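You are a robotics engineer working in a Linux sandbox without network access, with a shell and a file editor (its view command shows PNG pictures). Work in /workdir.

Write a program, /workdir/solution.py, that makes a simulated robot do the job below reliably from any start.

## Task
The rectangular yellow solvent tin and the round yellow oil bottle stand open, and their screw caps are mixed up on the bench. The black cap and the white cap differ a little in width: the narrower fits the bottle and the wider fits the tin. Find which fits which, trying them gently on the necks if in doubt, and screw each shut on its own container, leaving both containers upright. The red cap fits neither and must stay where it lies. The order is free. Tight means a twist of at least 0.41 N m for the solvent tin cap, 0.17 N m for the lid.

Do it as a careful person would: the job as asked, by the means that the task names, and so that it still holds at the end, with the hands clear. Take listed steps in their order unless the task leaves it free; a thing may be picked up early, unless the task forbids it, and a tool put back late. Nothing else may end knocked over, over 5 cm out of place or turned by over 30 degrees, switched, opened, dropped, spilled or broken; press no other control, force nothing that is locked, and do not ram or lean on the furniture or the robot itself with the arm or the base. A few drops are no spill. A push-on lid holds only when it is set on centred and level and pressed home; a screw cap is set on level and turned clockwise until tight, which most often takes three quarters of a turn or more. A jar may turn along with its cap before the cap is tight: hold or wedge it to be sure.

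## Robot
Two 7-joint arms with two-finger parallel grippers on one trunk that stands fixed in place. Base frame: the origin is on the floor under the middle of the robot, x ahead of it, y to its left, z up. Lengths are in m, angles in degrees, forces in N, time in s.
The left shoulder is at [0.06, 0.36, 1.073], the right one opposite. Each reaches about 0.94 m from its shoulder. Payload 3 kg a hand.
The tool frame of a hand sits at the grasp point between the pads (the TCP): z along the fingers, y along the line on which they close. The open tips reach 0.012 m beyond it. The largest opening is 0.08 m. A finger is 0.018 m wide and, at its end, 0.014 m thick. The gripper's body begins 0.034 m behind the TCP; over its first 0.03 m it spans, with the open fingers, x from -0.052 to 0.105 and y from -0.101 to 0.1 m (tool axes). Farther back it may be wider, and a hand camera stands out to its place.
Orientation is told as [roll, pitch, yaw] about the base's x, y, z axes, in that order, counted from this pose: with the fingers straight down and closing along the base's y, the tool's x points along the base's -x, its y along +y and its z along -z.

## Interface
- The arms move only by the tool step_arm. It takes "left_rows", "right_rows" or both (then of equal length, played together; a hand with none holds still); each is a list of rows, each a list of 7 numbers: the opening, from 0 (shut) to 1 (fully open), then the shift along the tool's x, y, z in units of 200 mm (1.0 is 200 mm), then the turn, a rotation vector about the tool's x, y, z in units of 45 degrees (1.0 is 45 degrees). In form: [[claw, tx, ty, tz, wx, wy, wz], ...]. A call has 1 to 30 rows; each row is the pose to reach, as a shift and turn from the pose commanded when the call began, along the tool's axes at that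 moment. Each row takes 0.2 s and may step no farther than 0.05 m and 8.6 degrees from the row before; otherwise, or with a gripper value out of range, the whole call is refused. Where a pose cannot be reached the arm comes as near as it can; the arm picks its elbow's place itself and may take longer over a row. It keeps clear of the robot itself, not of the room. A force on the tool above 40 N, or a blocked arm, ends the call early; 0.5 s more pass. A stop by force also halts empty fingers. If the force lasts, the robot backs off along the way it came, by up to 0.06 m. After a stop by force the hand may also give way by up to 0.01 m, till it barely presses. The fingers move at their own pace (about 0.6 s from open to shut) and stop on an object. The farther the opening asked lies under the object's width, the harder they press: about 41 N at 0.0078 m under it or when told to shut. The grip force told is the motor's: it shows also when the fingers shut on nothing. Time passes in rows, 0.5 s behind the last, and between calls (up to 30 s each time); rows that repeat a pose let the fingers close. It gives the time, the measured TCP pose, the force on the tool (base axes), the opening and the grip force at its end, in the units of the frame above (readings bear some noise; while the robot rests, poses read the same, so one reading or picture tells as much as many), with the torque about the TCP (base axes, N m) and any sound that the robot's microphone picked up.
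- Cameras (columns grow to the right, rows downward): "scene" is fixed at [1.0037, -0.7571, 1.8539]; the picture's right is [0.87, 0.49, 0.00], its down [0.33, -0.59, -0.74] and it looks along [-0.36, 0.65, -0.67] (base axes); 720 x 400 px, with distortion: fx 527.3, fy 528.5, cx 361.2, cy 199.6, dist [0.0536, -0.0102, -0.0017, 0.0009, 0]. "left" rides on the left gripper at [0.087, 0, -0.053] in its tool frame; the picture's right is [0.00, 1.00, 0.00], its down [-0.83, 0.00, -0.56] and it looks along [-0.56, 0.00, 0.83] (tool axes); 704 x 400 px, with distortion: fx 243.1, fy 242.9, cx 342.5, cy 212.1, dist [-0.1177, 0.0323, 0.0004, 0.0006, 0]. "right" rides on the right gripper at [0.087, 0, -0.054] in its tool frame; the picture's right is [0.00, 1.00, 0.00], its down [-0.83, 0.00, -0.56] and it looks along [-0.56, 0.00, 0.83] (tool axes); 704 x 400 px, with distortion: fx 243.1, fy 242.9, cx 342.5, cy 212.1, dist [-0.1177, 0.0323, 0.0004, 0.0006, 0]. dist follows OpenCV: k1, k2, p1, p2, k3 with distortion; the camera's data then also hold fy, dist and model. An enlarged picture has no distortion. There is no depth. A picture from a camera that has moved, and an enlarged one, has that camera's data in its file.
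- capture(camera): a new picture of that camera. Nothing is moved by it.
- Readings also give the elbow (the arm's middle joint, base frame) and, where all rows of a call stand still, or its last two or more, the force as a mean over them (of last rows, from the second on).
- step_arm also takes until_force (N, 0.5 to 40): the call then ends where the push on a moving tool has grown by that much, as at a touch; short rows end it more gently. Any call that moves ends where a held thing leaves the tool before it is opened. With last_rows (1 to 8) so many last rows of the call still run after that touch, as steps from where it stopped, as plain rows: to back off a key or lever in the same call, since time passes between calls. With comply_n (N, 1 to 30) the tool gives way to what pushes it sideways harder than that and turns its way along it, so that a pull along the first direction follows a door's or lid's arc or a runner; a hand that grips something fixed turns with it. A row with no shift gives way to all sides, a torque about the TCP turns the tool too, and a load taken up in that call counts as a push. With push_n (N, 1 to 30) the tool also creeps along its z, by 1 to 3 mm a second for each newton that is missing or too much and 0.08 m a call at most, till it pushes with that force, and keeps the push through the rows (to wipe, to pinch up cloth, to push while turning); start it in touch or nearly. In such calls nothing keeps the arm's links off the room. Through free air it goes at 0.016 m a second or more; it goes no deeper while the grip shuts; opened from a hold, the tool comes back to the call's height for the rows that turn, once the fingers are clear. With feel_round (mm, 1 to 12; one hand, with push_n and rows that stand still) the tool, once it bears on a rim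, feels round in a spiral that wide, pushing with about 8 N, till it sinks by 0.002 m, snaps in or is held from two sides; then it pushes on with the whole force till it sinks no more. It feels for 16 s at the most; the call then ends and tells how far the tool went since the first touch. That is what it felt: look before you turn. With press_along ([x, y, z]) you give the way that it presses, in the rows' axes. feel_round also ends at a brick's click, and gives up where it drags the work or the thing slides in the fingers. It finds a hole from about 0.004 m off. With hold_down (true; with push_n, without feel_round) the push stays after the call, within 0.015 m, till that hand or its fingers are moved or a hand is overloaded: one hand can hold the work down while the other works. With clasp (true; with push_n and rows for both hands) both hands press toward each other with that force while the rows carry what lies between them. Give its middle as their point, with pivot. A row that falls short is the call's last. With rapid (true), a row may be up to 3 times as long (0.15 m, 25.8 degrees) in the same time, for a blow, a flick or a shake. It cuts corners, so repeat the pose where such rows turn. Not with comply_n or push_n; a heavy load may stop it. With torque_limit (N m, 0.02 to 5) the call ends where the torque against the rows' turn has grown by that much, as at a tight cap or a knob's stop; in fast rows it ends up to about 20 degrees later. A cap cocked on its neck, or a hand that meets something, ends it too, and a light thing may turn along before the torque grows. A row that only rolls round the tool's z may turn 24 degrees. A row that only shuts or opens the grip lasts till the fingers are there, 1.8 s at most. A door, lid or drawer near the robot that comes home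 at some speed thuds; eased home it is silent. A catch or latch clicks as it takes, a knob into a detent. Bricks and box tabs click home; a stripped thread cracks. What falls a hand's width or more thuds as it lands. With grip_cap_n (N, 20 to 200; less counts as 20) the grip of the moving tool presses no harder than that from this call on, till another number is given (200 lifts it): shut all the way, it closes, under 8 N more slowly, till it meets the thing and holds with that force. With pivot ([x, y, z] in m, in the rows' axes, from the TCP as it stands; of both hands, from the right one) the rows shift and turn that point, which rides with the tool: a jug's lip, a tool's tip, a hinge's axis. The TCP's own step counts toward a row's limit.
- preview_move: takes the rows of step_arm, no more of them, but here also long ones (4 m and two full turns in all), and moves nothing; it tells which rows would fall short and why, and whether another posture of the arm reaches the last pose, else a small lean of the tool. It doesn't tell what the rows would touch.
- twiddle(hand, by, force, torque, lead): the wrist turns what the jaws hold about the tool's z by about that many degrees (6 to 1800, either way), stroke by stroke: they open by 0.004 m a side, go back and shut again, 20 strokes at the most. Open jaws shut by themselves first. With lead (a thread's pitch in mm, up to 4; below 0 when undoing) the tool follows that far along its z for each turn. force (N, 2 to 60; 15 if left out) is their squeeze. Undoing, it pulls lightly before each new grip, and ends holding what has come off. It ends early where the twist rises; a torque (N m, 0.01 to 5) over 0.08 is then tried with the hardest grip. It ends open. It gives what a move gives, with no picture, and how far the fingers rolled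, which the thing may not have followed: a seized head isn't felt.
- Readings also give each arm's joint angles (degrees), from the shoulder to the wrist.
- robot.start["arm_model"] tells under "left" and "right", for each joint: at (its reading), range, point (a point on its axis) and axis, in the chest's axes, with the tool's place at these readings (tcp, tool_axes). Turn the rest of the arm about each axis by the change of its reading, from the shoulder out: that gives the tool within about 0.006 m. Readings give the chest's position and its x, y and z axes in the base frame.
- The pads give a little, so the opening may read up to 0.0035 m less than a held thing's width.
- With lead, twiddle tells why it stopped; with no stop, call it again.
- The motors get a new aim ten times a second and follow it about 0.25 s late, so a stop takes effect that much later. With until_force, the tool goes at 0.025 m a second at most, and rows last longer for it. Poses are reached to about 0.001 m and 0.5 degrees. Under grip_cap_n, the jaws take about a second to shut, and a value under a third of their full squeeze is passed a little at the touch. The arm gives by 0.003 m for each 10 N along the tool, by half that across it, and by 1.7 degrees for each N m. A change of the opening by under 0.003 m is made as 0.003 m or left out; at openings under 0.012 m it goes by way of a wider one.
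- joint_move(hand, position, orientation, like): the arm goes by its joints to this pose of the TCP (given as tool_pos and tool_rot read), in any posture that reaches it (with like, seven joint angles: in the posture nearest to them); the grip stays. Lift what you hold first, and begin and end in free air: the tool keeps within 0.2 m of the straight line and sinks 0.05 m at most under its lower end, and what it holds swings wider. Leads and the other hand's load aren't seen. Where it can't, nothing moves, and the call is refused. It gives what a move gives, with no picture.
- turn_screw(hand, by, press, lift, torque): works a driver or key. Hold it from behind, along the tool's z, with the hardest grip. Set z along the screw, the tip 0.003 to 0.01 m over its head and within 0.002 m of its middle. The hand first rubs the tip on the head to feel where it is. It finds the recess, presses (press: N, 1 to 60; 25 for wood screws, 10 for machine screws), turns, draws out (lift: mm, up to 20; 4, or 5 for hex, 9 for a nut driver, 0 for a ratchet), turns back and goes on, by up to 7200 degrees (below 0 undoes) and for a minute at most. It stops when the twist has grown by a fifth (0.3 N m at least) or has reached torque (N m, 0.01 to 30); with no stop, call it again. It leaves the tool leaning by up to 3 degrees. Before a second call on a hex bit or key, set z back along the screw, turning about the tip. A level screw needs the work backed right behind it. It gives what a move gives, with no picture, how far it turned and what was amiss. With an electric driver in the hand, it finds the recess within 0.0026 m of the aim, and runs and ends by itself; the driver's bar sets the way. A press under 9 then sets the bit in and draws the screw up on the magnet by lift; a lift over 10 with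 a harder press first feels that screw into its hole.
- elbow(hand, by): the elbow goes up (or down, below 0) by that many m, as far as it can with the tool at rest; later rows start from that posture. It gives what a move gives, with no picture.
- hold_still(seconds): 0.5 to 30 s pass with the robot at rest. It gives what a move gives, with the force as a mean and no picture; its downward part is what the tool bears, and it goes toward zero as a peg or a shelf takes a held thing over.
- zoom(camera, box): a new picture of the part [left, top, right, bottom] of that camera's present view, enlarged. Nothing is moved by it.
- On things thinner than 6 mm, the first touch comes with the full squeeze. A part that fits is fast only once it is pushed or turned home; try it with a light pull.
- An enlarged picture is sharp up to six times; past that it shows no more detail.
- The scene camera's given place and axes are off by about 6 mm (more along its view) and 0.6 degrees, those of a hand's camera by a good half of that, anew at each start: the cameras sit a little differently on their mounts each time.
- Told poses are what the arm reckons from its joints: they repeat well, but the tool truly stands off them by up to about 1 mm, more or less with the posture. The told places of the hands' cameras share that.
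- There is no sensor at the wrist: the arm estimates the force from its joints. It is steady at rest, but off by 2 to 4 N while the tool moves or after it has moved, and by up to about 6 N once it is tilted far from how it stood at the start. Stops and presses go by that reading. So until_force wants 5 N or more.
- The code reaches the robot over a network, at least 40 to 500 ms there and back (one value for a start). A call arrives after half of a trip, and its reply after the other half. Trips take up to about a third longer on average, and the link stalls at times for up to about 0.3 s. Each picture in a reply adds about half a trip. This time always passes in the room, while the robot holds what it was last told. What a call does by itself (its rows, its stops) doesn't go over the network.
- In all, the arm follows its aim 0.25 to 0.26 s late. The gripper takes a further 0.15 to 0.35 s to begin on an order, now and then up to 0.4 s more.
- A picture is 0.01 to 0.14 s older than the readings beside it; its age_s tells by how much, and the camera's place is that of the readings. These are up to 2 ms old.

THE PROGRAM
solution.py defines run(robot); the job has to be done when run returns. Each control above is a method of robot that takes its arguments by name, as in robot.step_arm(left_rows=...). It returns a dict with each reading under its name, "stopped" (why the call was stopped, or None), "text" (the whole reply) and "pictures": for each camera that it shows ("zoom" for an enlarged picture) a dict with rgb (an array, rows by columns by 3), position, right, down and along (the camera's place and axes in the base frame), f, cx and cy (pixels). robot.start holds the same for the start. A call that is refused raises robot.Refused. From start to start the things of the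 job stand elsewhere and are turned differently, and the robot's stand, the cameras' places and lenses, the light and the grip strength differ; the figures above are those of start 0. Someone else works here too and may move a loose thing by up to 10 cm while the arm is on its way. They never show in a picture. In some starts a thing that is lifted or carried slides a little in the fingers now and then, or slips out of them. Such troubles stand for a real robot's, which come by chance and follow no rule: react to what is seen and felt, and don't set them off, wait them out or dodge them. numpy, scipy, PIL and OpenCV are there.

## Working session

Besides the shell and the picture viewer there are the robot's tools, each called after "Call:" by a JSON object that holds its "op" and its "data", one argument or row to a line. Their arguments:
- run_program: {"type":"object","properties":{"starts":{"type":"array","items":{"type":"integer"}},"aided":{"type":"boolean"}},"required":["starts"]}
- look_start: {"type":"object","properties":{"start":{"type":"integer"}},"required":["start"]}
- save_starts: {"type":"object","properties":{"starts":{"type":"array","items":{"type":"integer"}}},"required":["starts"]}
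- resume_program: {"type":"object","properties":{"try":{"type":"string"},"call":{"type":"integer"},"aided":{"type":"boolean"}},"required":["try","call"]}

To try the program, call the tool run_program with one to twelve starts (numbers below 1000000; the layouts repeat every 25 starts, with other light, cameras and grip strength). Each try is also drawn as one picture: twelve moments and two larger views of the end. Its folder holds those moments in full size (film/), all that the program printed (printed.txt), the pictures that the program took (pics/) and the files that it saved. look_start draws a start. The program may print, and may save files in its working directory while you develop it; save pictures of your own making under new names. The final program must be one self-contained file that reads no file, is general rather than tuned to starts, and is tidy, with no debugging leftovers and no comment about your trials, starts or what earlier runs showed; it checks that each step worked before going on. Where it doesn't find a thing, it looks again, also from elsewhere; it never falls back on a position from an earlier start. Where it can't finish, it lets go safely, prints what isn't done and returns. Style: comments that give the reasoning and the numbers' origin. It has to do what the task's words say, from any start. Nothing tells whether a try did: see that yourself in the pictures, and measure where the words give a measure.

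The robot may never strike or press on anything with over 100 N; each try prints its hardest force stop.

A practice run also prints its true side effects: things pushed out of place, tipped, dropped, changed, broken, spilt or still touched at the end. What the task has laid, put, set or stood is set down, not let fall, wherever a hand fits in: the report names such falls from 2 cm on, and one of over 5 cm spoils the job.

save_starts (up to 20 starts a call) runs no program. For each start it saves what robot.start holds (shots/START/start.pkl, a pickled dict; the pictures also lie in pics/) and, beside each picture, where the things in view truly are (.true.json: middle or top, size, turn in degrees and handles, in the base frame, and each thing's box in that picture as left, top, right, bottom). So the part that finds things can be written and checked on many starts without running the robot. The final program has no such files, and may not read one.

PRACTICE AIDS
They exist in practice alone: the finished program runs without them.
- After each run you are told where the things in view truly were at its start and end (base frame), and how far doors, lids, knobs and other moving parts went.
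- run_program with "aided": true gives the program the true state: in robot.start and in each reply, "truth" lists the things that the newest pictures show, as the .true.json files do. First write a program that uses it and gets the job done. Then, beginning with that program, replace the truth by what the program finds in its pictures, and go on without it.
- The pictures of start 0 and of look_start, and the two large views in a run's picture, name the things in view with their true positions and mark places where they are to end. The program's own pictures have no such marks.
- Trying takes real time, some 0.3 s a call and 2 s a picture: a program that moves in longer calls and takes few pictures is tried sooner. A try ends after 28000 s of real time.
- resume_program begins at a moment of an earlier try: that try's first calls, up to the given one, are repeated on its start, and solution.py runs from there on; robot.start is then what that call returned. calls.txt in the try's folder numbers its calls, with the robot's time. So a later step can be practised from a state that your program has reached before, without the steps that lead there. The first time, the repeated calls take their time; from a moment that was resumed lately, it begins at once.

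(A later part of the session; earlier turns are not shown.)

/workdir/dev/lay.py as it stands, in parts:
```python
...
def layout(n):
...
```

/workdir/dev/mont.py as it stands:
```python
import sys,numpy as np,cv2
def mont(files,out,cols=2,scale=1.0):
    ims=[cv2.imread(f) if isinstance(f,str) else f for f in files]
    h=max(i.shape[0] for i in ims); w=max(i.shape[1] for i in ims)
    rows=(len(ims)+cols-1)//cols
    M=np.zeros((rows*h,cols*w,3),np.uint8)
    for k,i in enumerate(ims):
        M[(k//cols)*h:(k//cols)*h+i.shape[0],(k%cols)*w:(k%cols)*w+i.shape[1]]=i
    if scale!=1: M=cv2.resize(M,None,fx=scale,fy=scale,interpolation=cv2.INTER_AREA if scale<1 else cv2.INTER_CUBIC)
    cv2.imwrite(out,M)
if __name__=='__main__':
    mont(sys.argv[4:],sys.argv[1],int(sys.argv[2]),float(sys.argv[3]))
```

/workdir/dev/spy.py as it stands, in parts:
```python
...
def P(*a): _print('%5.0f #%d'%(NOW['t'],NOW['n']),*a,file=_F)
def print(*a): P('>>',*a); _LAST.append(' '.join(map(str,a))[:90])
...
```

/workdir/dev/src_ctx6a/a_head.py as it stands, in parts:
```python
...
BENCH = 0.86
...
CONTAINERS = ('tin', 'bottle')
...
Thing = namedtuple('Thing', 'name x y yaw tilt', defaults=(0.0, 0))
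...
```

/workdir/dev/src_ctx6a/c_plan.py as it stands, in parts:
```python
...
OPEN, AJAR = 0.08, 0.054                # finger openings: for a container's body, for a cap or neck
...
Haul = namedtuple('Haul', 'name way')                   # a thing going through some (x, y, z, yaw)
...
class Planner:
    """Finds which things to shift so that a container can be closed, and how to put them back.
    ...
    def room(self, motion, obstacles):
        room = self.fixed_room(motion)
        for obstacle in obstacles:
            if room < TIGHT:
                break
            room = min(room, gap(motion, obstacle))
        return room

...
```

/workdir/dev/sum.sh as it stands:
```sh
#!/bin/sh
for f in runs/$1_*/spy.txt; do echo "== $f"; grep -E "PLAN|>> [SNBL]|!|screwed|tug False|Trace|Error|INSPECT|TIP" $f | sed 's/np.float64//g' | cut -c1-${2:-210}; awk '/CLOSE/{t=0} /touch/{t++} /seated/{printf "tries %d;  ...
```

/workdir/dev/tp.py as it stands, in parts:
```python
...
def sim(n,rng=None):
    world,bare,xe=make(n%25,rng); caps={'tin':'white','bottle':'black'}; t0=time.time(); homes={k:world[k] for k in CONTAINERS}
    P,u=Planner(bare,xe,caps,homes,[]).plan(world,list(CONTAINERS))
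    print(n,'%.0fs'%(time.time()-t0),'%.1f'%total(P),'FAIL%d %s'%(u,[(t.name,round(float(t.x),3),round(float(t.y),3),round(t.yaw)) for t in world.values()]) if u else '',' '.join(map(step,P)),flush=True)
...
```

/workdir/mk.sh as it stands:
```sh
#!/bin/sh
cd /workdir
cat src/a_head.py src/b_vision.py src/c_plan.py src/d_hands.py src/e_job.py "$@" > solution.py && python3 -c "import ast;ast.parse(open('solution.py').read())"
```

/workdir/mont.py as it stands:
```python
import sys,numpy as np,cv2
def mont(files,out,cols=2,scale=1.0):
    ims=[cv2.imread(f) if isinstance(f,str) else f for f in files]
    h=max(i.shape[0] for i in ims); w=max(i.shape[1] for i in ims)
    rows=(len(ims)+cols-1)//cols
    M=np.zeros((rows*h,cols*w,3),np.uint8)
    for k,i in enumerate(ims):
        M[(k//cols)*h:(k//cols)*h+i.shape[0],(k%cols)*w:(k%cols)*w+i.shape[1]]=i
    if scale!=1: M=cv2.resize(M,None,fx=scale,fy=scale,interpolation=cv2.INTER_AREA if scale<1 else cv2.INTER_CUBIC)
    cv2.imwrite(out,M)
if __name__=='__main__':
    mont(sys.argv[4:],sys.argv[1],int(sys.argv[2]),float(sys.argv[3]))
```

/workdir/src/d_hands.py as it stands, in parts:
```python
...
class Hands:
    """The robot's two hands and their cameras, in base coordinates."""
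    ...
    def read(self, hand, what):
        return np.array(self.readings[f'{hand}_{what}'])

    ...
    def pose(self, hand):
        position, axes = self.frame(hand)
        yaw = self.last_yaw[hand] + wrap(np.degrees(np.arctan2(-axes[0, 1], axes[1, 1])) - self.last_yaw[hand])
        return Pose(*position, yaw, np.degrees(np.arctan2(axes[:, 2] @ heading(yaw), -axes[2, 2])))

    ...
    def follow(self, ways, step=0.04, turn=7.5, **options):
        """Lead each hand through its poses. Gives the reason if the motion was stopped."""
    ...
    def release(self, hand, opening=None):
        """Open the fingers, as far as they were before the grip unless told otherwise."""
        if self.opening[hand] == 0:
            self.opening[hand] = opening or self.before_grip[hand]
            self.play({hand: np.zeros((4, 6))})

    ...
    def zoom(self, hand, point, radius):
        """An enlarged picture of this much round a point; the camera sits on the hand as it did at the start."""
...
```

```bash
cd /workdir && cat dev/lay.py && python3 - <<'EOF'
import sys; sys.path.insert(0,'dev')
from lay import layout
for n in range(25):
    W=layout(n)
    print(n,' '.join('%s(%.2f,%.2f%s)'%(k[:3],*W[k]['centre'][:2],',%d'%W[k]['yaw'] if k=='tin' else '') for k in ('tin','bottle','white','jar') if k in W))
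EOF
```

```text
import json,pickle,os,numpy as np
def key(t):
    if 'size' not in t: return None
    n=t['name']
    return {'yellow solvent tin':'tin','lemon oil bottle':'bottle','solvent tin cap':'white','small glass jar':'jar','spare pickup':'pickup'}.get(n) or (n=='lid' and ('red' if t['size'][0]>0.033 else 'black')) or None
def layout(n):
    W={}
    for m in (n,n+25):
        if not os.path.exists(f'/workdir/shots/{m}'): continue
        for c in ['scene','left','right']:
            for t in json.load(open(f'/workdir/shots/{m}/pics/000_{c}.true.json'))['things']:
                k=key(t)
                if k: W.setdefault(k,t)
    return W
if __name__=='__main__':
    import cv2
    ims=[]
    for n in range(25):
        W=layout(n); im=np.full((190,440,3),255,np.uint8)
        def px(x,y): return int((0.55-y)*400),int((0.97-x)*400)
        xe=W['white']['centre'][0]-0.12 if 'white' in W else W['black']['centre'][0]-0.12
        cv2.line(im,px(xe,-1),px(xe,1),(0,0,0)); cv2.line(im,px(xe+0.26,-1),px(xe+0.26,1),(150,150,150)); cv2.line(im,px(0,0),px(1,0),(220,220,220))
        for s in(-1,1): cv2.circle(im,px(0.06,0.36*s),int(0.77*400),(255,200,150))
        for k,t in W.items():
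            x,y,_=t['centre']
            if k=='tin':
                a=np.radians(t['yaw']); d=np.array([np.cos(a),np.sin(a)]); e=np.array([-d[1],d[0]])
                cv2.fillPoly(im,[np.array([px(*(np.array([x,y])+i*0.0555*d+j*0.0305*e)) for i,j in((1,1),(1,-1),(-1,-1),(-1,1))])],(0,200,220))
                cv2.circle(im,px(*(np.array([x,y])-0.0275*d)),5,(0,0,0))
            elif k!='pickup':
                cv2.circle(im,px(x,y),int(t['size'][0]*200),{'bottle':(0,160,160),'white':(200,200,200),'black':(0,0,0),'red':(0,0,255),'jar':(255,200,200)}[k],-1)
        cv2.putText(im,str(n),(4,16),0,0.6,(0,0,0),2); cv2.rectangle(im,(0,0),(439,189),(0,0,0)); ims.append(im)
        print(n,'xe %.2f'%xe,' '.join('%s(%.3f,%.3f%s)'%(k,*W[k]['centre'][:2],',%d'%W[k]['yaw'] if k=='tin' else '') for k in('tin','bottle','white','black','red','jar') if k in W))
    import sys; sys.path.insert(0,'/workdir'); from mont import mont
    mont(ims,'/workdir/v/lay.png',4)
0 tin(0.74,0.04,165) bot(0.74,-0.18) whi(0.70,-0.06) jar(0.71,-0.35)
1 tin(0.66,0.15,-113) bot(0.81,-0.23) whi(0.70,-0.16) jar(0.71,-0.40)
2 tin(0.71,0.24,-123) bot(0.81,-0.09) whi(0.70,-0.05) jar(0.71,-0.40)
3 tin(0.78,0.06,-106) bot(0.62,-0.19) whi(0.70,-0.30) jar(0.71,-0.45)
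4 tin(0.81,0.09,-88) bot(0.75,-0.02) whi(0.70,-0.17) jar(0.71,-0.40)
5 tin(0.81,0.15,64) bot(0.87,0.02) whi(0.75,-0.13)
6 tin(0.72,0.02,15) bot(0.76,-0.25) whi(0.65,-0.21) jar(0.66,-0.35)
7 tin(0.77,0.43,-16) bot(0.72,-0.05) whi(0.75,-0.13)
8 tin(0.75,0.47,19) bot(0.75,0.11) whi(0.70,-0.07)
9 tin(0.78,-0.06,-78) bot(0.63,-0.03) whi(0.70,-0.13) jar(0.71,-0.40)
10 tin(0.69,0.15,151) bot(0.79,-0.11) whi(0.71,-0.15) jar(0.76,-0.35)
11 tin(0.66,-0.02,178) bot(0.71,-0.23) whi(0.70,-0.31) jar(0.71,-0.45)
12 tin(0.68,0.03,-4) bot(0.76,-0.29) whi(0.65,-0.27) jar(0.66,-0.40)
13 tin(0.74,0.22,21) bot(0.68,-0.10) whi(0.65,-0.18) jar(0.66,-0.35)
14 tin(0.78,0.22,-49) bot(0.82,0.04) whi(0.70,-0.03) jar(0.71,-0.40)
15 tin(0.79,0.10,-11) bot(0.64,-0.35) whi(0.70,-0.30) jar(0.71,-0.45)
16 tin(0.79,0.18,60) bot(0.81,-0.20) whi(0.75,-0.33) jar(0.76,-0.40)
17 tin(0.77,0.12,84) bot(0.81,-0.05) whi(0.70,-0.10) jar(0.71,-0.35)
18 tin(0.73,0.43,-18) bot(0.72,-0.23) whi(0.70,-0.11) jar(0.71,-0.35)
19 tin(0.59,0.04,59) bot(0.74,-0.24) whi(0.65,-0.28) jar(0.66,-0.35)
20 tin(0.64,0.33,107) bot(0.79,0.06) whi(0.70,0.01)
21 tin(0.67,0.38,-43) bot(0.71,-0.05) whi(0.65,-0.13)
22 tin(0.75,0.46,74) bot(0.77,-0.15) whi(0.65,-0.05)
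23 tin(0.72,-0.02,52) bot(0.77,-0.15) whi(0.70,-0.32) jar(0.71,-0.40)
24 tin(0.78,0.33,42) bot(0.81,0.11) whi(0.75,0.03)
```

```bash
cd /workdir && cat > dev/tp2.py <<'EOF'
import sys; sys.argv=[sys.argv[0]]+sys.argv[1:]
src=open('dev/tp.py').read().split("if __name__")[0]; exec(src)
_make=make
def make(n,rng):
    world,bare,xe=_make(n); wy=world['white'].y; P=Planner(bare,xe,{},{},[])
    del world['tin'],world['bottle']
    for k in CONTAINERS:
        while 1:
            t=Thing(k,xe+rng.uniform(0.06,0.22),wy+rng.uniform(0.05,0.56),rng.uniform(-180,180)) if k=='tin' else Thing(k,xe+rng.uniform(0.04,0.24),wy+rng.uniform(-0.1,0.2))
            h=Haul(k,((t.x,t.y,BENCH,t.yaw),))
            if P.room(h,list(world.values()))>0.015 and abs(t.y)<0.48: world[k]=t; break
    return world,bare,xe
for n in range(int(sys.argv[1]),int(sys.argv[2])): sim(n,np.random.default_rng(n))
EOF
nohup python3 dev/tp2.py 100 170 > /tmp/tp2_a.txt 2>&1 &
```

```text
(no output)
```

Call:
{"op": "run_program", "data": {
  "starts": [50,52,53,55,56,57,58,60,62,64],
  "aided": true
}}

```text
start 50: the program ran to its end; ended at 849 s after 408 calls; force stops 0; side effects: none; picture: runs/037_start50/film.png
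truly, at the start (base frame, m): yellow solvent tin middle [0.745, 0.043, 0.951], turned 165.0 degrees; lemon oil bottle middle [0.737, -0.18, 0.934], turned -175.0 degrees; small glass jar middle [0.71, -0.35, 0.895], turned -90.0 degrees; spare pickup middle [0.735, -0.45, 0.868], turned -98.0 degrees; lid middle [0.67, 0.137, 0.871], turned -90.0 degrees; solvent tin cap middle [0.7, -0.063, 0.867], turned -90.0 degrees; lid middle [0.7, 0.357, 0.868], turned -90.0 degrees; spare pickup middle [0.795, -0.541, 0.868], turned -78.0 degrees
truly, at the end (base frame, m): yellow solvent tin middle [0.746, 0.043, 0.951], turned 166.0 degrees; lemon oil bottle middle [0.756, -0.2, 0.934], turned -170.0 degrees; small glass jar middle [0.71, -0.35, 0.895], turned -90.0 degrees; lid middle [0.756, -0.2, 1.003], turned -84.0 degrees; spare pickup middle [0.735, -0.45, 0.868], turned -98.0 degrees
1 troubles; Both containers are shut tight and in their places.

start 52: the program ran to its end; ended at 915 s after 409 calls; force stops 0; side effects: none; picture: runs/037_start52/film.png
truly, at the start (base frame, m): yellow solvent tin middle [0.71, 0.245, 0.951], turned -123.0 degrees; lemon oil bottle middle [0.814, -0.085, 0.934], turned -81.0 degrees; lid middle [0.67, 0.151, 0.871], turned -90.0 degrees; lid middle [0.7, 0.371, 0.868], turned -90.0 degrees; solvent tin cap middle [0.7, -0.049, 0.867], turned -90.0 degrees
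truly, at the end (base frame, m): yellow solvent tin middle [0.71, 0.243, 0.951], turned -123.0 degrees; lemon oil bottle middle [0.813, -0.085, 0.934], turned -75.0 degrees; solvent tin cap middle [0.725, 0.266, 1.041], turned -47.0 degrees; small glass jar middle [0.71, -0.4, 0.895], turned -90.0 degrees; spare pickup middle [0.735, -0.5, 0.868], turned -98.0 degrees
1 troubles; Both containers are shut tight and in their places.

start 53: the program ran to its end; ended at 651 s after 348 calls; force stops 0; side effects: none; picture: runs/037_start53/film.png
truly, at the start (base frame, m): yellow solvent tin middle [0.784, 0.063, 0.951], turned -106.0 degrees; lemon oil bottle middle [0.622, -0.193, 0.934], turned 43.0 degrees; solvent tin cap middle [0.7, -0.299, 0.867], turned -90.0 degrees; small glass jar middle [0.71, -0.45, 0.895], turned -90.0 degrees; lid middle [0.7, 0.121, 0.868], turned -90.0 degrees; lid middle [0.67, -0.099, 0.871], turned -90.0 degrees
truly, at the end (base frame, m): yellow solvent tin middle [0.784, 0.063, 0.951], turned -106.0 degrees; lemon oil bottle middle [0.623, -0.194, 0.934], turned 44.0 degrees; lid middle [0.623, -0.194, 1.003], turned 15.0 degrees; small glass jar middle [0.71, -0.45, 0.895], turned -90.0 degrees; spare pickup middle [0.735, -0.55, 0.868], turned -98.0 degrees
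truly, parts that move: tilt disc screw turns from 0 (shut) to 360 (open) degrees: 0 at the start, 0 to 0 on the way, 0 at the end
0 troubles; Both containers are shut tight and in their places.

start 55: the program ran to its end; ended at 920 s after 484 calls; force stops 0; side effects: none; picture: runs/037_start55/film.png
truly, at the start (base frame, m): yellow solvent tin middle [0.811, 0.15, 0.951], turned 64.0 degrees; lemon oil bottle middle [0.867, 0.023, 0.934], turned 53.0 degrees; lid middle [0.75, 0.286, 0.868], turned -90.0 degrees; solvent tin cap middle [0.75, -0.134, 0.867], turned -90.0 degrees; small glass jar middle [0.76, -0.45, 0.895], turned -90.0 degrees
truly, at the end (base frame, m): yellow solvent tin middle [0.807, 0.152, 0.951], turned 61.0 degrees; lemon oil bottle middle [0.853, 0.023, 0.934], turned 48.0 degrees; small glass jar middle [0.76, -0.45, 0.895], turned -90.0 degrees
truly, parts that move: third tool chest drawer slides from 0 (shut) to 375 (open) mm: 0 at the start, 0 to 0 on the way, 0 at the end; fourth tool chest drawer slides from 0 (shut) to 375 (open) mm: 0 at the start, 0 to 0 on the way, 0 at the end
2 troubles; Both containers are shut tight and in their places.

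start 56: the program ran to its end; ended at 649 s after 359 calls; force stops 0; side effects: none; picture: runs/037_start56/film.png
truly, at the start (base frame, m): yellow solvent tin middle [0.719, 0.023, 0.951], turned 15.0 degrees; lemon oil bottle middle [0.76, -0.253, 0.934], turned -178.0 degrees; small glass jar middle [0.66, -0.35, 0.895], turned -90.0 degrees; solvent tin cap middle [0.65, -0.206, 0.867], turned -90.0 degrees; lid middle [0.65, 0.214, 0.868], turned -90.0 degrees; lid middle [0.62, -0.006, 0.871], turned -90.0 degrees; spare pickup middle [0.686, -0.449, 0.868], turned -98.0 degrees; spare pickup middle [0.746, -0.541, 0.868], turned -78.0 degrees
truly, at the end (base frame, m): yellow solvent tin middle [0.72, 0.043, 0.951], turned 15.0 degrees; lemon oil bottle middle [0.761, -0.254, 0.934], turned -179.0 degrees; small glass jar middle [0.66, -0.35, 0.895], turned -90.0 degrees; spare pickup middle [0.686, -0.449, 0.868], turned -98.0 degrees; lid middle [0.761, -0.254, 1.003], turned -57.0 degrees; spare pickup middle [0.746, -0.541, 0.868], turned -78.0 degrees
truly, parts that move: soldering station switch turns from -14 (shut) to 14 (open) degrees: -14 at the start, -14 to -14 on the way, -14 at the end; heat dial turns from 0 (shut) to 240 (open) degrees: 0 at the start, 0 to 0 on the way, 0 at the end
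1 troubles; Both containers are shut tight and in their places.

start 57: the program ran to its end; ended at 775 s after 407 calls; force stops 0; side effects: none; picture: runs/037_start57/film.png
truly, at the start (base frame, m): yellow solvent tin middle [0.768, 0.428, 0.951], turned -16.0 degrees; lemon oil bottle middle [0.718, -0.048, 0.934], turned 115.0 degrees; solvent tin cap middle [0.75, -0.13, 0.867], turned -90.0 degrees
truly, at the end (base frame, m): yellow solvent tin middle [0.772, 0.411, 0.951], turned -17.0 degrees; lemon oil bottle middle [0.718, -0.049, 0.934], turned 114.0 degrees; solvent tin cap middle [0.745, 0.419, 1.041], turned 149.0 degrees; small glass jar middle [0.76, -0.4, 0.895], turned -90.0 degrees
truly, parts that move: kitchen scale tare button slides from 0 (shut) to 2 (open) mm: -0 at the start, -0 to -0 on the way, -0 at the end; third tool chest drawer slides from 0 (shut) to 375 (open) mm: 0 at the start, 0 to 0 on the way, 0 at the end
1 troubles; Both containers are shut tight and in their places.

start 58: the program ran to its end; ended at 773 s after 375 calls; force stops 0; side effects: none; picture: runs/037_start58/film.png
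truly, at the start (base frame, m): yellow solvent tin middle [0.752, 0.467, 0.951], turned 19.0 degrees; lemon oil bottle middle [0.75, 0.111, 0.934], turned -3.0 degrees; lid middle [0.7, 0.351, 0.868], turned -90.0 degrees; solvent tin cap middle [0.7, -0.069, 0.867], turned -90.0 degrees; lid middle [0.67, 0.131, 0.871], turned -90.0 degrees
truly, at the end (base frame, m): yellow solvent tin middle [0.752, 0.467, 0.951], turned 19.0 degrees; lemon oil bottle middle [0.752, 0.107, 0.934], turned -4.0 degrees; solvent tin cap middle [0.726, 0.458, 1.042], turned -87.0 degrees; small glass jar middle [0.71, -0.4, 0.895], turned -90.0 degrees; spare pickup middle [0.735, -0.5, 0.868], turned -98.0 degrees
truly, parts that move: kitchen scale tare button slides from 0 (shut) to 2 (open) mm: -0 at the start, -0 to -0 on the way, -0 at the end
0 troubles; Both containers are shut tight and in their places.

start 60: the program ran to its end; ended at 737 s after 409 calls; force stops 0; side effects: none; picture: runs/037_start60/film.png
truly, at the start (base frame, m): yellow solvent tin middle [0.692, 0.152, 0.951], turned 151.0 degrees; lemon oil bottle middle [0.787, -0.112, 0.934], turned 23.0 degrees; solvent tin cap middle [0.713, -0.15, 0.867], turned -90.0 degrees; small glass jar middle [0.76, -0.35, 0.895], turned -90.0 degrees; lid middle [0.713, 0.27, 0.868], turned -90.0 degrees; lid middle [0.683, 0.05, 0.871], turned -90.0 degrees
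truly, at the end (base frame, m): yellow solvent tin middle [0.691, 0.151, 0.951], turned 151.0 degrees; lemon oil bottle middle [0.791, -0.114, 0.934], turned 23.0 degrees; solvent tin cap middle [0.715, 0.138, 1.041], turned 91.0 degrees; small glass jar middle [0.76, -0.35, 0.895], turned -90.0 degrees
truly, parts that move: third tool chest drawer slides from 0 (shut) to 375 (open) mm: 0 at the start, 0 to 0 on the way, 0 at the end; fourth tool chest drawer slides from 0 (shut) to 375 (open) mm: 0 at the start, 0 to 0 on the way, 0 at the end; tilt disc screw turns from 0 (shut) to 360 (open) degrees: 0 at the start, 0 to 0 on the way, 0 at the end; tilt disc screw turns from 0 (shut) to 360 (open) degrees: 0 at the start, 0 to 0 on the way, 0 at the end; tilt disc screw turns from 0 (shut) to 360 (open) degrees: 0 at the start, 0 to 0 on the way, 0 at the end
1 troubles; Both containers are shut tight and in their places.

start 62: the program ran to its end; ended at 631 s after 391 calls; force stops 0; side effects: none; picture: runs/037_start62/film.png
truly, at the start (base frame, m): yellow solvent tin middle [0.684, 0.033, 0.951], turned -4.0 degrees; lemon oil bottle middle [0.756, -0.286, 0.934], turned -72.0 degrees; lid middle [0.65, 0.149, 0.868], turned -90.0 degrees; small glass jar middle [0.66, -0.4, 0.895], turned -90.0 degrees; solvent tin cap middle [0.65, -0.271, 0.867], turned -90.0 degrees; spare pickup middle [0.686, -0.499, 0.868], turned -98.0 degrees; lid middle [0.62, -0.071, 0.871], turned -90.0 degrees
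truly, at the end (base frame, m): yellow solvent tin middle [0.684, 0.033, 0.951], turned -4.0 degrees; lemon oil bottle middle [0.757, -0.285, 0.934], turned -73.0 degrees; small glass jar middle [0.66, -0.4, 0.895], turned -90.0 degrees; lid middle [0.757, -0.285, 1.003], turned -15.0 degrees; spare pickup middle [0.686, -0.499, 0.868], turned -98.0 degrees
truly, parts that move: soldering station switch turns from -14 (shut) to 14 (open) degrees: -14 at the start, -14 to -14 on the way, -14 at the end; heat dial turns from 0 (shut) to 240 (open) degrees: 0 at the start, 0 to 0 on the way, 0 at the end
0 troubles; Both containers are shut tight and in their places.

start 64: the program ran to its end; ended at 837 s after 386 calls; force stops 0; side effects: none; picture: runs/037_start64/film.png
truly, at the start (base frame, m): yellow solvent tin middle [0.78, 0.219, 0.951], turned -50.0 degrees; lemon oil bottle middle [0.818, 0.036, 0.934], turned 96.0 degrees; lid middle [0.7, 0.395, 0.868], turned -90.0 degrees; lid middle [0.67, 0.175, 0.871], turned -90.0 degrees; solvent tin cap middle [0.7, -0.025, 0.867], turned -90.0 degrees
truly, at the end (base frame, m): yellow solvent tin middle [0.78, 0.219, 0.951], turned -50.0 degrees; lemon oil bottle middle [0.818, 0.033, 0.935], turned 94.0 degrees; solvent tin cap middle [0.762, 0.24, 1.041], turned 41.0 degrees; small glass jar middle [0.71, -0.4, 0.895], turned -90.0 degrees; spare pickup middle [0.735, -0.5, 0.868], turned -98.0 degrees
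truly, parts that move: kitchen scale tare button slides from 0 (shut) to 2 (open) mm: -0 at the start, -0 to -0 on the way, -0 at the end
0 troubles; Both containers are shut tight and in their places.
```

```bash
cd /workdir && dev/sum.sh 037 240 | grep -v "PLAN 0s 0 $" | grep -v "Both cont"; echo; wc -l /tmp/tp2_a.txt; grep -c FAIL /tmp/tp2_a.txt; grep FAIL /tmp/tp2_a.txt | cut -c1-400; grep -c H /tmp/tp2_a.txt; awk '{print $2}' /tmp/tp2_a.txt | sort -n | tr '\n' ' '
```

```text
== runs/037_start50/spy.txt
   82 #38 PLAN 19s 0 Rbot>(0.65,-0.10)p12 [l bot 75 c0.0] Rbot>(0.75,-0.20)p12 Lwhi>(0.63,0.30)p-45 Ltin>(0.71,0.05,+89)p-12 [l tin 75 c0.0] Ltin>(0.75,0.04,-89)p-12
  314 #153   screwed 290 0 -4 10 9 11 4 -7 -10 -7 -6 -1 -6 3 -0 17 4 5 7 5 5 24 54 59
  325 #157 !MOVED bottle [0.651, -0.101, 0.934] -171.0 -> [0.66, -0.104, 0.934] -169.0 tilt 0 since 322.9 [0.4795, 0.4484, 1.2019] [0.6505, -0.1046, 0.953]
  572 #266 >> Starting over: the bottle seems to have been moved
  603 #280 PLAN 0s 0 [l tin 74 c0.0] Ltin>(0.75,0.04,-88)p-12
  758 #365   screwed 280 -4 -0 -2 3 -12 -2 -4 5 8 3 11 -2 2 -4 5 1 4 1 39 54 78 71
tries 1; tries 1; 
== runs/037_start52/spy.txt
   87 #38 PLAN 19s 0 Rbot>(0.65,0.07)p20 [l bot 75 c0.2] Rbot>(0.81,-0.09)p20 Ltin>(0.77,0.17,+18) Lwhi>(0.67,0.30)p-45 [l tin 75 c0.0] Ltin>(0.71,0.24,-18)
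  336 #152   screwed 300 2 2 -3 -4 -1 1 2 -1 5 9 3 3 -0 -5 -1 -7 3 11 4 19 20 44 25 26
  514 #230 !STOP stopped in row 9 (left hand): the held thing left the tool; the commanded pose is now the measured one
  516 #231 >> Starting over: something has slipped out of the fingers
  585 #260 INSPECT white ('-0.8,-0.3', (0.0, 0)) 0 -88.0 [0.639, -0.053, 0.867]
  585 #260 PLAN 5s 0 Lwhi>(0.67,0.25)p12 [l tin 75 c0.0] Ltin>(0.71,0.24,-18)
  674 #293 INSPECT white ('0.4,0.2', (0.0, 0)) 0 -89.0 [0.663, 0.248, 0.867]
  830 #372   screwed 280 -0 7 -0 4 4 6 -10 1 6 -1 2 1 -2 2 -4 -2 -2 9 19 55 81 100
tries 1; tries 1; 
== runs/037_start53/spy.txt
   77 #38 PLAN 14s 0 Rtin>(0.67,-0.00,+31)p35 [r tin -75 c0.5] Ltin>(0.75,0.25,+0)p12 Rbot>(0.73,0.03)p12 [l bot 90 c0.4] Rbot>(0.62,-0.19)p12 LtinN>(0.78,0.06,-31)p12
  270 #139   screwed 280 3 9 4 10 13 2 -8 -1 -5 -2 -12 -8 2 -4 -3 4 4 -2 22 56 78 111
  530 #284   screwed 280 -3 5 1 1 2 -4 9 -1 8 2 6 3 9 8 5 3 5 12 15 14 32 59
tries 1; tries 1; 
== runs/037_start55/spy.txt
   70 #38 PLAN 36s 0 Rwhi>(0.71,-0.25)p12 LtinN>(0.69,-0.07,+42)p20 [r tin -75 c0.0] Rtin>(0.79,-0.25,+0) Lbot>(0.71,-0.03)p45 [l bot 75 c0.0] Lbot>(0.86,0.02)p45 Rtin>(0.71,-0.05,+0) LtinN>(0.81,0.15,-42)p20
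  346 #177   screwed 280 4 7 2 2 0 -11 8 1 -5 -4 0 1 -7 1 3 2 5 17 29 53 66 91
  442 #223 INSPECT black ('0.5,-0.5', (0.0, 0)) 0 -90.0 [0.75, 0.286, 0.868]
  464 #235 !STOP stopped in row 7 (left hand): the held thing left the tool; the commanded pose is now the measured one
  465 #236 >> Starting over: something has slipped out of the fingers
  495 #253 PLAN 6s 0 Lbot>(0.71,-0.03)p35 [l bot 75 c0.0] Lbot>(0.85,0.02)p35 Rtin>(0.75,-0.05,-15)p12 LtinN>(0.81,0.15,-27)p20
  522 #265 !STOP stopped in row 6 (left hand): the held thing left the tool; the commanded pose is now the measured one
  523 #266 >> Starting over: something has slipped out of the fingers
  545 #277 PLAN 6s 0 Lbot>(0.71,-0.03)p35 [l bot 75 c0.0] Lbot>(0.85,0.02)p35 Rtin>(0.75,-0.05,-15)p12 LtinN>(0.81,0.15,-27)p20
  750 #395   screwed 320 2 -2 3 10 9 4 -0 -7 -5 -9 -2 -6 12 -4 -1 -5 4 -1 20 18 27 21 23 29 39 44
tries 1; tries 1; 
== runs/037_start56/spy.txt
   80 #39 PLAN 5s 0 Ltin>(0.70,-0.00,-89) [r tin -75 c0.0] Rbot>(0.60,-0.15)p12 [l bot 75 c0.0] Ltin>(0.72,0.02,+89) Rbot>(0.76,-0.25)p12
  272 #147   screwed 280 -2 1 1 0 -0 -2 2 1 -6 -4 -6 -2 -3 -2 1 -2 -3 2 32 56 77 88
  320 #175 !STOP stopped in row 5 (right hand): the held thing left the tool; the commanded pose is now the measured one
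  322 #176 >> Starting over: something has slipped out of the fingers
  339 #187 PLAN 1s 0 Rbot>(0.60,-0.15)p-12 [l bot 75 c0.0] Rbot>(0.76,-0.25)p12 Ltin>(0.72,0.04,+91)
  527 #298   screwed 290 3 3 4 5 -1 4 7 2 9 8 6 4 4 6 4 0 -3 -2 4 18 24 33 40
tries 1; tries 1; 
== runs/037_start57/spy.txt
   16 #11 >> Looking elsewhere: the tin is not where it was
   83 #41 PLAN 51s 0 Lbot>(0.71,-0.03)p12 [l bot 75 c0.0] Lbot>(0.79,-0.00)p20 Rwhi>(0.67,-0.20)p12 Ltin>(0.69,-0.03,-74)H [r tin -90 c0.6] Ltin>(0.77,0.41,+74)H Lbot>(0.72,-0.05)p20
  318 #161   screwed 310 4 8 8 5 6 1 -3 -1 0 -3 -2 9 0 -10 -7 -8 -2 -9 11 23 22 31 34 25 32
  639 #339   screwed 280 3 9 9 5 9 12 -3 -1 -4 3 10 8 4 8 3 0 -3 3 24 56 73 85
tries 1; tries 1; 
== runs/037_start58/spy.txt
   81 #39 PLAN 17s 0 [l bot 60 c0.1] Lbot>(0.74,-0.15)p35 Lwhi>(0.66,0.30)p12 Ltin>(0.76,0.23,+56) [l tin 75 c0.0] Ltin>(0.75,0.47,-56) Lbot>(0.75,0.11)p35
  262 #125   screwed 290 3 10 -1 2 4 -3 -5 -5 -9 -11 -7 -5 -2 -2 0 1 4 2 -2 23 26 28 40
  630 #310   screwed 280 2 -2 5 6 -0 11 4 6 4 -5 4 11 6 13 10 5 3 13 26 63 52 80
tries 1; tries 1; 
== runs/037_start60/spy.txt
   72 #38 PLAN 23s 0 Rwhi>(0.67,-0.25)p12 Ltin>(0.69,-0.10,-61)p20 [r tin -90 c0.4] Ltin>(0.79,0.10,+0)p20 Rbot>(0.69,-0.05)p12 [l bot 75 c0.0] Ltin>(0.69,0.15,+61)p20 Rbot>(0.79,-0.11)p12
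  149 #66 >> Starting over: the bottle seems to have been moved
  165 #76 PLAN 3s 0 Ltin>(0.69,-0.10,-61)p20 [r tin -90 c0.5] Ltin>(0.79,0.10,+0)p20 Rbot>(0.69,-0.05)p12 [l bot 75 c0.0] Ltin>(0.69,0.15,+61)p20 Rbot>(0.79,-0.11)p12
  353 #192   screwed 280 5 11 15 5 5 10 -6 3 5 3 5 8 2 6 2 -5 1 -4 36 43 65 59
  611 #341   screwed 280 4 8 -2 -7 4 8 -3 1 -2 5 2 -1 7 1 9 2 6 6 11 29 38 49
tries 1; tries 1; 
== runs/037_start62/spy.txt
   71 #38 PLAN 10s 0 Ltin>(0.62,0.05,-71) [r tin -75 c0.0] Ltin>(0.69,0.03,+71) Rbot>(0.62,-0.15)p12 [l bot 75 c0.0] Rbot>(0.76,-0.29)p12
  283 #180   screwed 280 2 5 -1 9 10 3 -5 -6 -10 -8 -13 -9 -1 9 3 -2 -7 -5 29 51 71 78
  558 #347   screwed 380 2 9 -3 -1 -2 -0 -6 -6 -6 -4 0 -9 5 1 1 -4 -2 2 7 20 23 21 28 23 25 30 28 12 23 24 37 43
tries 5; tries 1; 
== runs/037_start64/spy.txt
   89 #38 PLAN 52s 0 Lwhi>(0.66,0.05)p12 Lbot>(0.72,-0.00)p20 [l bot 75 c0.0] Lbot>(0.82,0.04)p20 Ltin>(0.66,-0.10,-55)p12H [l tin 75 c0.0] Ltin>(0.78,0.22,+55)p12
  404 #177   screwed 290 -4 6 3 4 -7 1 4 -3 3 -4 -6 -2 2 -2 -0 -1 3 4 16 22 28 43 42
  415 #181 !MOVED bottle [0.719, -0.001, 0.934] 91.0 -> [0.724, -0.002, 0.934] 92.0 tilt 0 since 412.7 [0.4796, 0.4494, 1.2] [0.7187, -0.0033, 0.9522]
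  742 #345   screwed 280 5 -4 -2 0 -5 -3 6 3 8 7 8 11 -5 -4 -7 -17 -19 -19 42 56 71 57
tries 1; tries 5; 

27 /tmp/tp2_a.txt
0
2
2s 2s 6s 11s 13s 13s 15s 16s 17s 18s 18s 20s 21s 24s 24s 26s 30s 32s 33s 35s 39s 43s 49s 73s 79s 93s 142s 
```

```bash
cd /workdir && sed -n 150,162p runs/037_start50/calls.txt | cut -c1-200; grep -B3 -A3 "MOVED" runs/037_start50/spy.txt | cut -c1-250; grep -h "grip\|took" runs/037_start62/spy.txt runs/037_start50/spy.txt runs/037_start64/spy.txt| cut -c1-150
```

```text
150 310.5 s step_arm
151 311.8 s step_arm
152 313.0 s step_arm
153 314.2 s step_arm
154 316.3 s step_arm
155 317.9 s step_arm
156 322.9 s step_arm
157 325.0 s step_arm
158 327.6 s step_arm
159 329.6 s step_arm
160 332.9 s joint_move
161 333.2 s capture
162 337.0 s step_arm
  237 #103    tug True
  237 #103   seated 15.8 z 1.0139 (array([-1.1, -0.2,  8.5]), 1)
  314 #153   screwed 290 0 -4 10 9 11 4 -7 -10 -7 -6 -1 -6 3 -0 17 4 5 7 5 5 24 54 59
  325 #157 !MOVED bottle [0.651, -0.101, 0.934] -171.0 -> [0.66, -0.104, 0.934] -169.0 tilt 0 since 322.9 [0.4795, 0.4484, 1.2019] [0.6505, -0.1046, 0.953]
  348 #168 survey tin:0.2,-0.1,1° bot:-0.5,-2.3 whi:-0.4,-0.2 red:-2.5,-2.0
  348 #168 SHIFT Rbot>(0.75,-0.20)p12
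  351 #170    look bottle -5.3,-0.7 0.67
   96 #48    grip left 0.0612 [14.5 31.4 16.8 82.8 -9.4 66.9 28.8] [ 27.9  27.9 130.1]
   96 #48   took tin 0.0612 34.6
  158 #80    grip left 0.0612 [   0.4   15.    16.6  127.   102.6   49.8 -141.4] [ 21.8  33.5 135.8]
  180 #92   took white 0.032 34.3
  325 #201    grip left 0.0612 [ 16.2  19.   14.2 101.3  -5.8  60.3 -39.3] [ 22.6  29.1 134.6]
  325 #201   took tin 0.0612 34.3
  373 #228   took bottle 0.023 34.1
  441 #262    grip right 0.0612 [  -3.    17.3   10.4  126.8   93.5   58.3 -141.2] [ 23.2 -35.4 135.1]
  458 #272   took black 0.0289 34.0
  602 #372   took bottle 0.0289 33.9
  118 #48   took bottle 0.0237 31.2
  192 #81    grip right 0.0611 [  -0.8   23.1   14.   118.7   94.7   53.6 -139.4] [ 25.8 -34.3 133.2]
  213 #90   took black 0.0289 30.6
  365 #177   took bottle 0.0289 31.0
  426 #203   took white 0.032 30.9
  489 #231    grip left 0.0611 [  14.3   34.    14.3   80.5  -12.5   55.1 -162.5] [ 29.  28. 129.]
  489 #231   took tin 0.0611 30.5
  568 #264    grip right 0.0614 [   5.5   33.3   21.1  101.2   94.9   40.5 -131.7] [ 29.4 -30.8 129.5]
  642 #296    grip right 0.0611 [   5.3   33.3   21.1  101.    93.5   41.  -131.1] [ 29.4 -30.8 129.5]
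  666 #308   took white 0.0322 31.2
  809 #389    grip left 0.0611 [ 16.4  37.2  17.7  72.3 -22.4  76.4 -68.1] [ 29.6  26.4 127.7]
  809 #389   took tin 0.0611 30.7
  146 #49   took white 0.0317 33.1
  201 #74   took bottle 0.0238 32.7
  280 #108    grip right 0.0607 [   4.5   37.3   20.    97.7   91.3   42.5 -131.2] [ 31.  -31.2 127.7]
  303 #117   took black 0.029 33.0
  455 #199   took bottle 0.0287 33.0
  505 #224    grip left 0.0611 [  8.4  30.2   1.3  85.    8.8  55.7 -44.6] [ 28.7  32.4 130.5]
  505 #224   took tin 0.0611 33.5
  598 #258    grip right 0.0611 [  -2.4   19.6   12.1  120.5   92.1   56.4 -136.8] [ 24.2 -35.  134.4]
  622 #270   took white 0.032 33.3
  797 #368    grip left 0.0611 [ 23.8  39.4  16.4  70.4   1.2  66.9 -69. ] [ 29.   23.3 126.7]
  797 #368   took tin 0.0611 33.6
```

```bash
cd /workdir && cat > dev/r4.py <<'EOF'

def run(robot):
    np.set_printoptions(precision=4,suppress=True,linewidth=200)
    H=Hands.__new__(Hands); H.robot=robot; H.readings=robot.start; H.opening={'left':OPEN,'right':0}; H.before_grip={'left':AJAR,'right':OPEN}; H.last_yaw={'left':0,'right':75}
    h='right'
    def st(t=''):
        b=[x for x in H.readings.get('truth',[]) if x['name']=='lemon oil bottle']
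        print(t,np.round(H.pose(h),4).tolist(),H.read(h,'opening'),H.read(h,'ft_force'),b and (b[0]['centre'],b[0]['yaw'],b[0]['tilt']))
    st(); robot.capture(camera='right'); robot.zoom(camera='scene',box=[200,80,520,260])
    H.release(h); st('open'); robot.capture(camera='right')
    p=H.pose(h)
    for dz in (0.003,0.006,0.01,0.02,0.03,0.05,0.08):
        H.follow({h:[p._replace(z=p.z+dz)]}); st(dz)
    robot.capture(camera='right')
EOF
./mk.sh dev/r4.py
```

```text
(no output)
```

Call:
{"op": "resume_program", "data": {
  "try": "037_start50",
  "call": 156,
  "aided": true
}}

```text
start 50: the program ran to its end; ended at 334 s after 12 calls; force stops 0; side effects: none; picture: runs/038_start50/film.png
truly, at the start (base frame, m): yellow solvent tin middle [0.745, 0.043, 0.951], turned 165.0 degrees; lemon oil bottle middle [0.737, -0.18, 0.934], turned -175.0 degrees; small glass jar middle [0.71, -0.35, 0.895], turned -90.0 degrees; spare pickup middle [0.735, -0.45, 0.868], turned -98.0 degrees; lid middle [0.67, 0.137, 0.871], turned -90.0 degrees; solvent tin cap middle [0.7, -0.063, 0.867], turned -90.0 degrees; lid middle [0.7, 0.357, 0.868], turned -90.0 degrees; spare pickup middle [0.795, -0.541, 0.868], turned -78.0 degrees
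truly, at the end (base frame, m): yellow solvent tin middle [0.745, 0.043, 0.951], turned 165.0 degrees; lemon oil bottle middle [0.66, -0.104, 0.934], turned -169.0 degrees; lid middle [0.66, -0.104, 1.003], turned -83.0 degrees; solvent tin cap middle [0.7, -0.063, 0.867], turned -90.0 degrees; lid middle [0.67, 0.137, 0.871], turned -90.0 degrees; small glass jar middle [0.71, -0.35, 0.895], turned -90.0 degrees; spare pickup middle [0.735, -0.45, 0.868], turned -98.0 degrees
 [0.6504, -0.1046, 0.953, 75.4365, 69.9011] 0.0611 [-0.3  0.4  1.6] ([0.651, -0.101, 0.934], -171.0, 0)
open [0.6505, -0.1046, 0.953, 75.4305, 69.9008] 0.0801 [-0.2  0.4  1.4] ([0.66, -0.104, 0.934], -169.0, 0)
0.003 [0.6504, -0.1048, 0.9558, 75.4305, 69.9008] 0.0801 [-0.1  0.3  1.3] ([0.66, -0.104, 0.934], -169.0, 0)
0.006 [0.6504, -0.1047, 0.9595, 75.4305, 69.9008] 0.0801 [-0.8  0.2  1. ] ([0.66, -0.104, 0.934], -169.0, 0)
0.01 [0.6504, -0.1038, 0.9622, 75.4305, 69.9008] 0.0801 [-0.5 -0.1  1. ] ([0.66, -0.104, 0.934], -169.0, 0)
0.02 [0.6506, -0.1049, 0.9738, 75.4503, 69.702] 0.0801 [-0.5  0.   1. ] ([0.66, -0.104, 0.934], -169.0, 0)
0.03 [0.6504, -0.1046, 0.9819, 75.3823, 70.2003] 0.0801 [0.  0.  0.8] ([0.66, -0.104, 0.934], -169.0, 0)
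0.05 [0.6505, -0.1045, 1.0032, 75.4125, 69.6001] 0.0801 [0.8 0.5 0.5] ([0.66, -0.104, 0.934], -169.0, 0)
0.08 [0.6503, -0.1047, 1.0332, 75.4701, 70.1008] 0.0801 [ 1.5 -1.4  0.6] ([0.66, -0.104, 0.934], -169.0, 0)
```

```bash
cd /workdir && ls runs/038_start50/pics | tail; python3 mont.py v/a.png 2 1.0 $(ls runs/038_start50/pics/*.png | grep -v 000_ | tail -4)
```

```text
188_right.json
188_right.png
189_zoom.json
189_zoom.png
192_right.json
192_right.png
200_right.json
200_right.png
```

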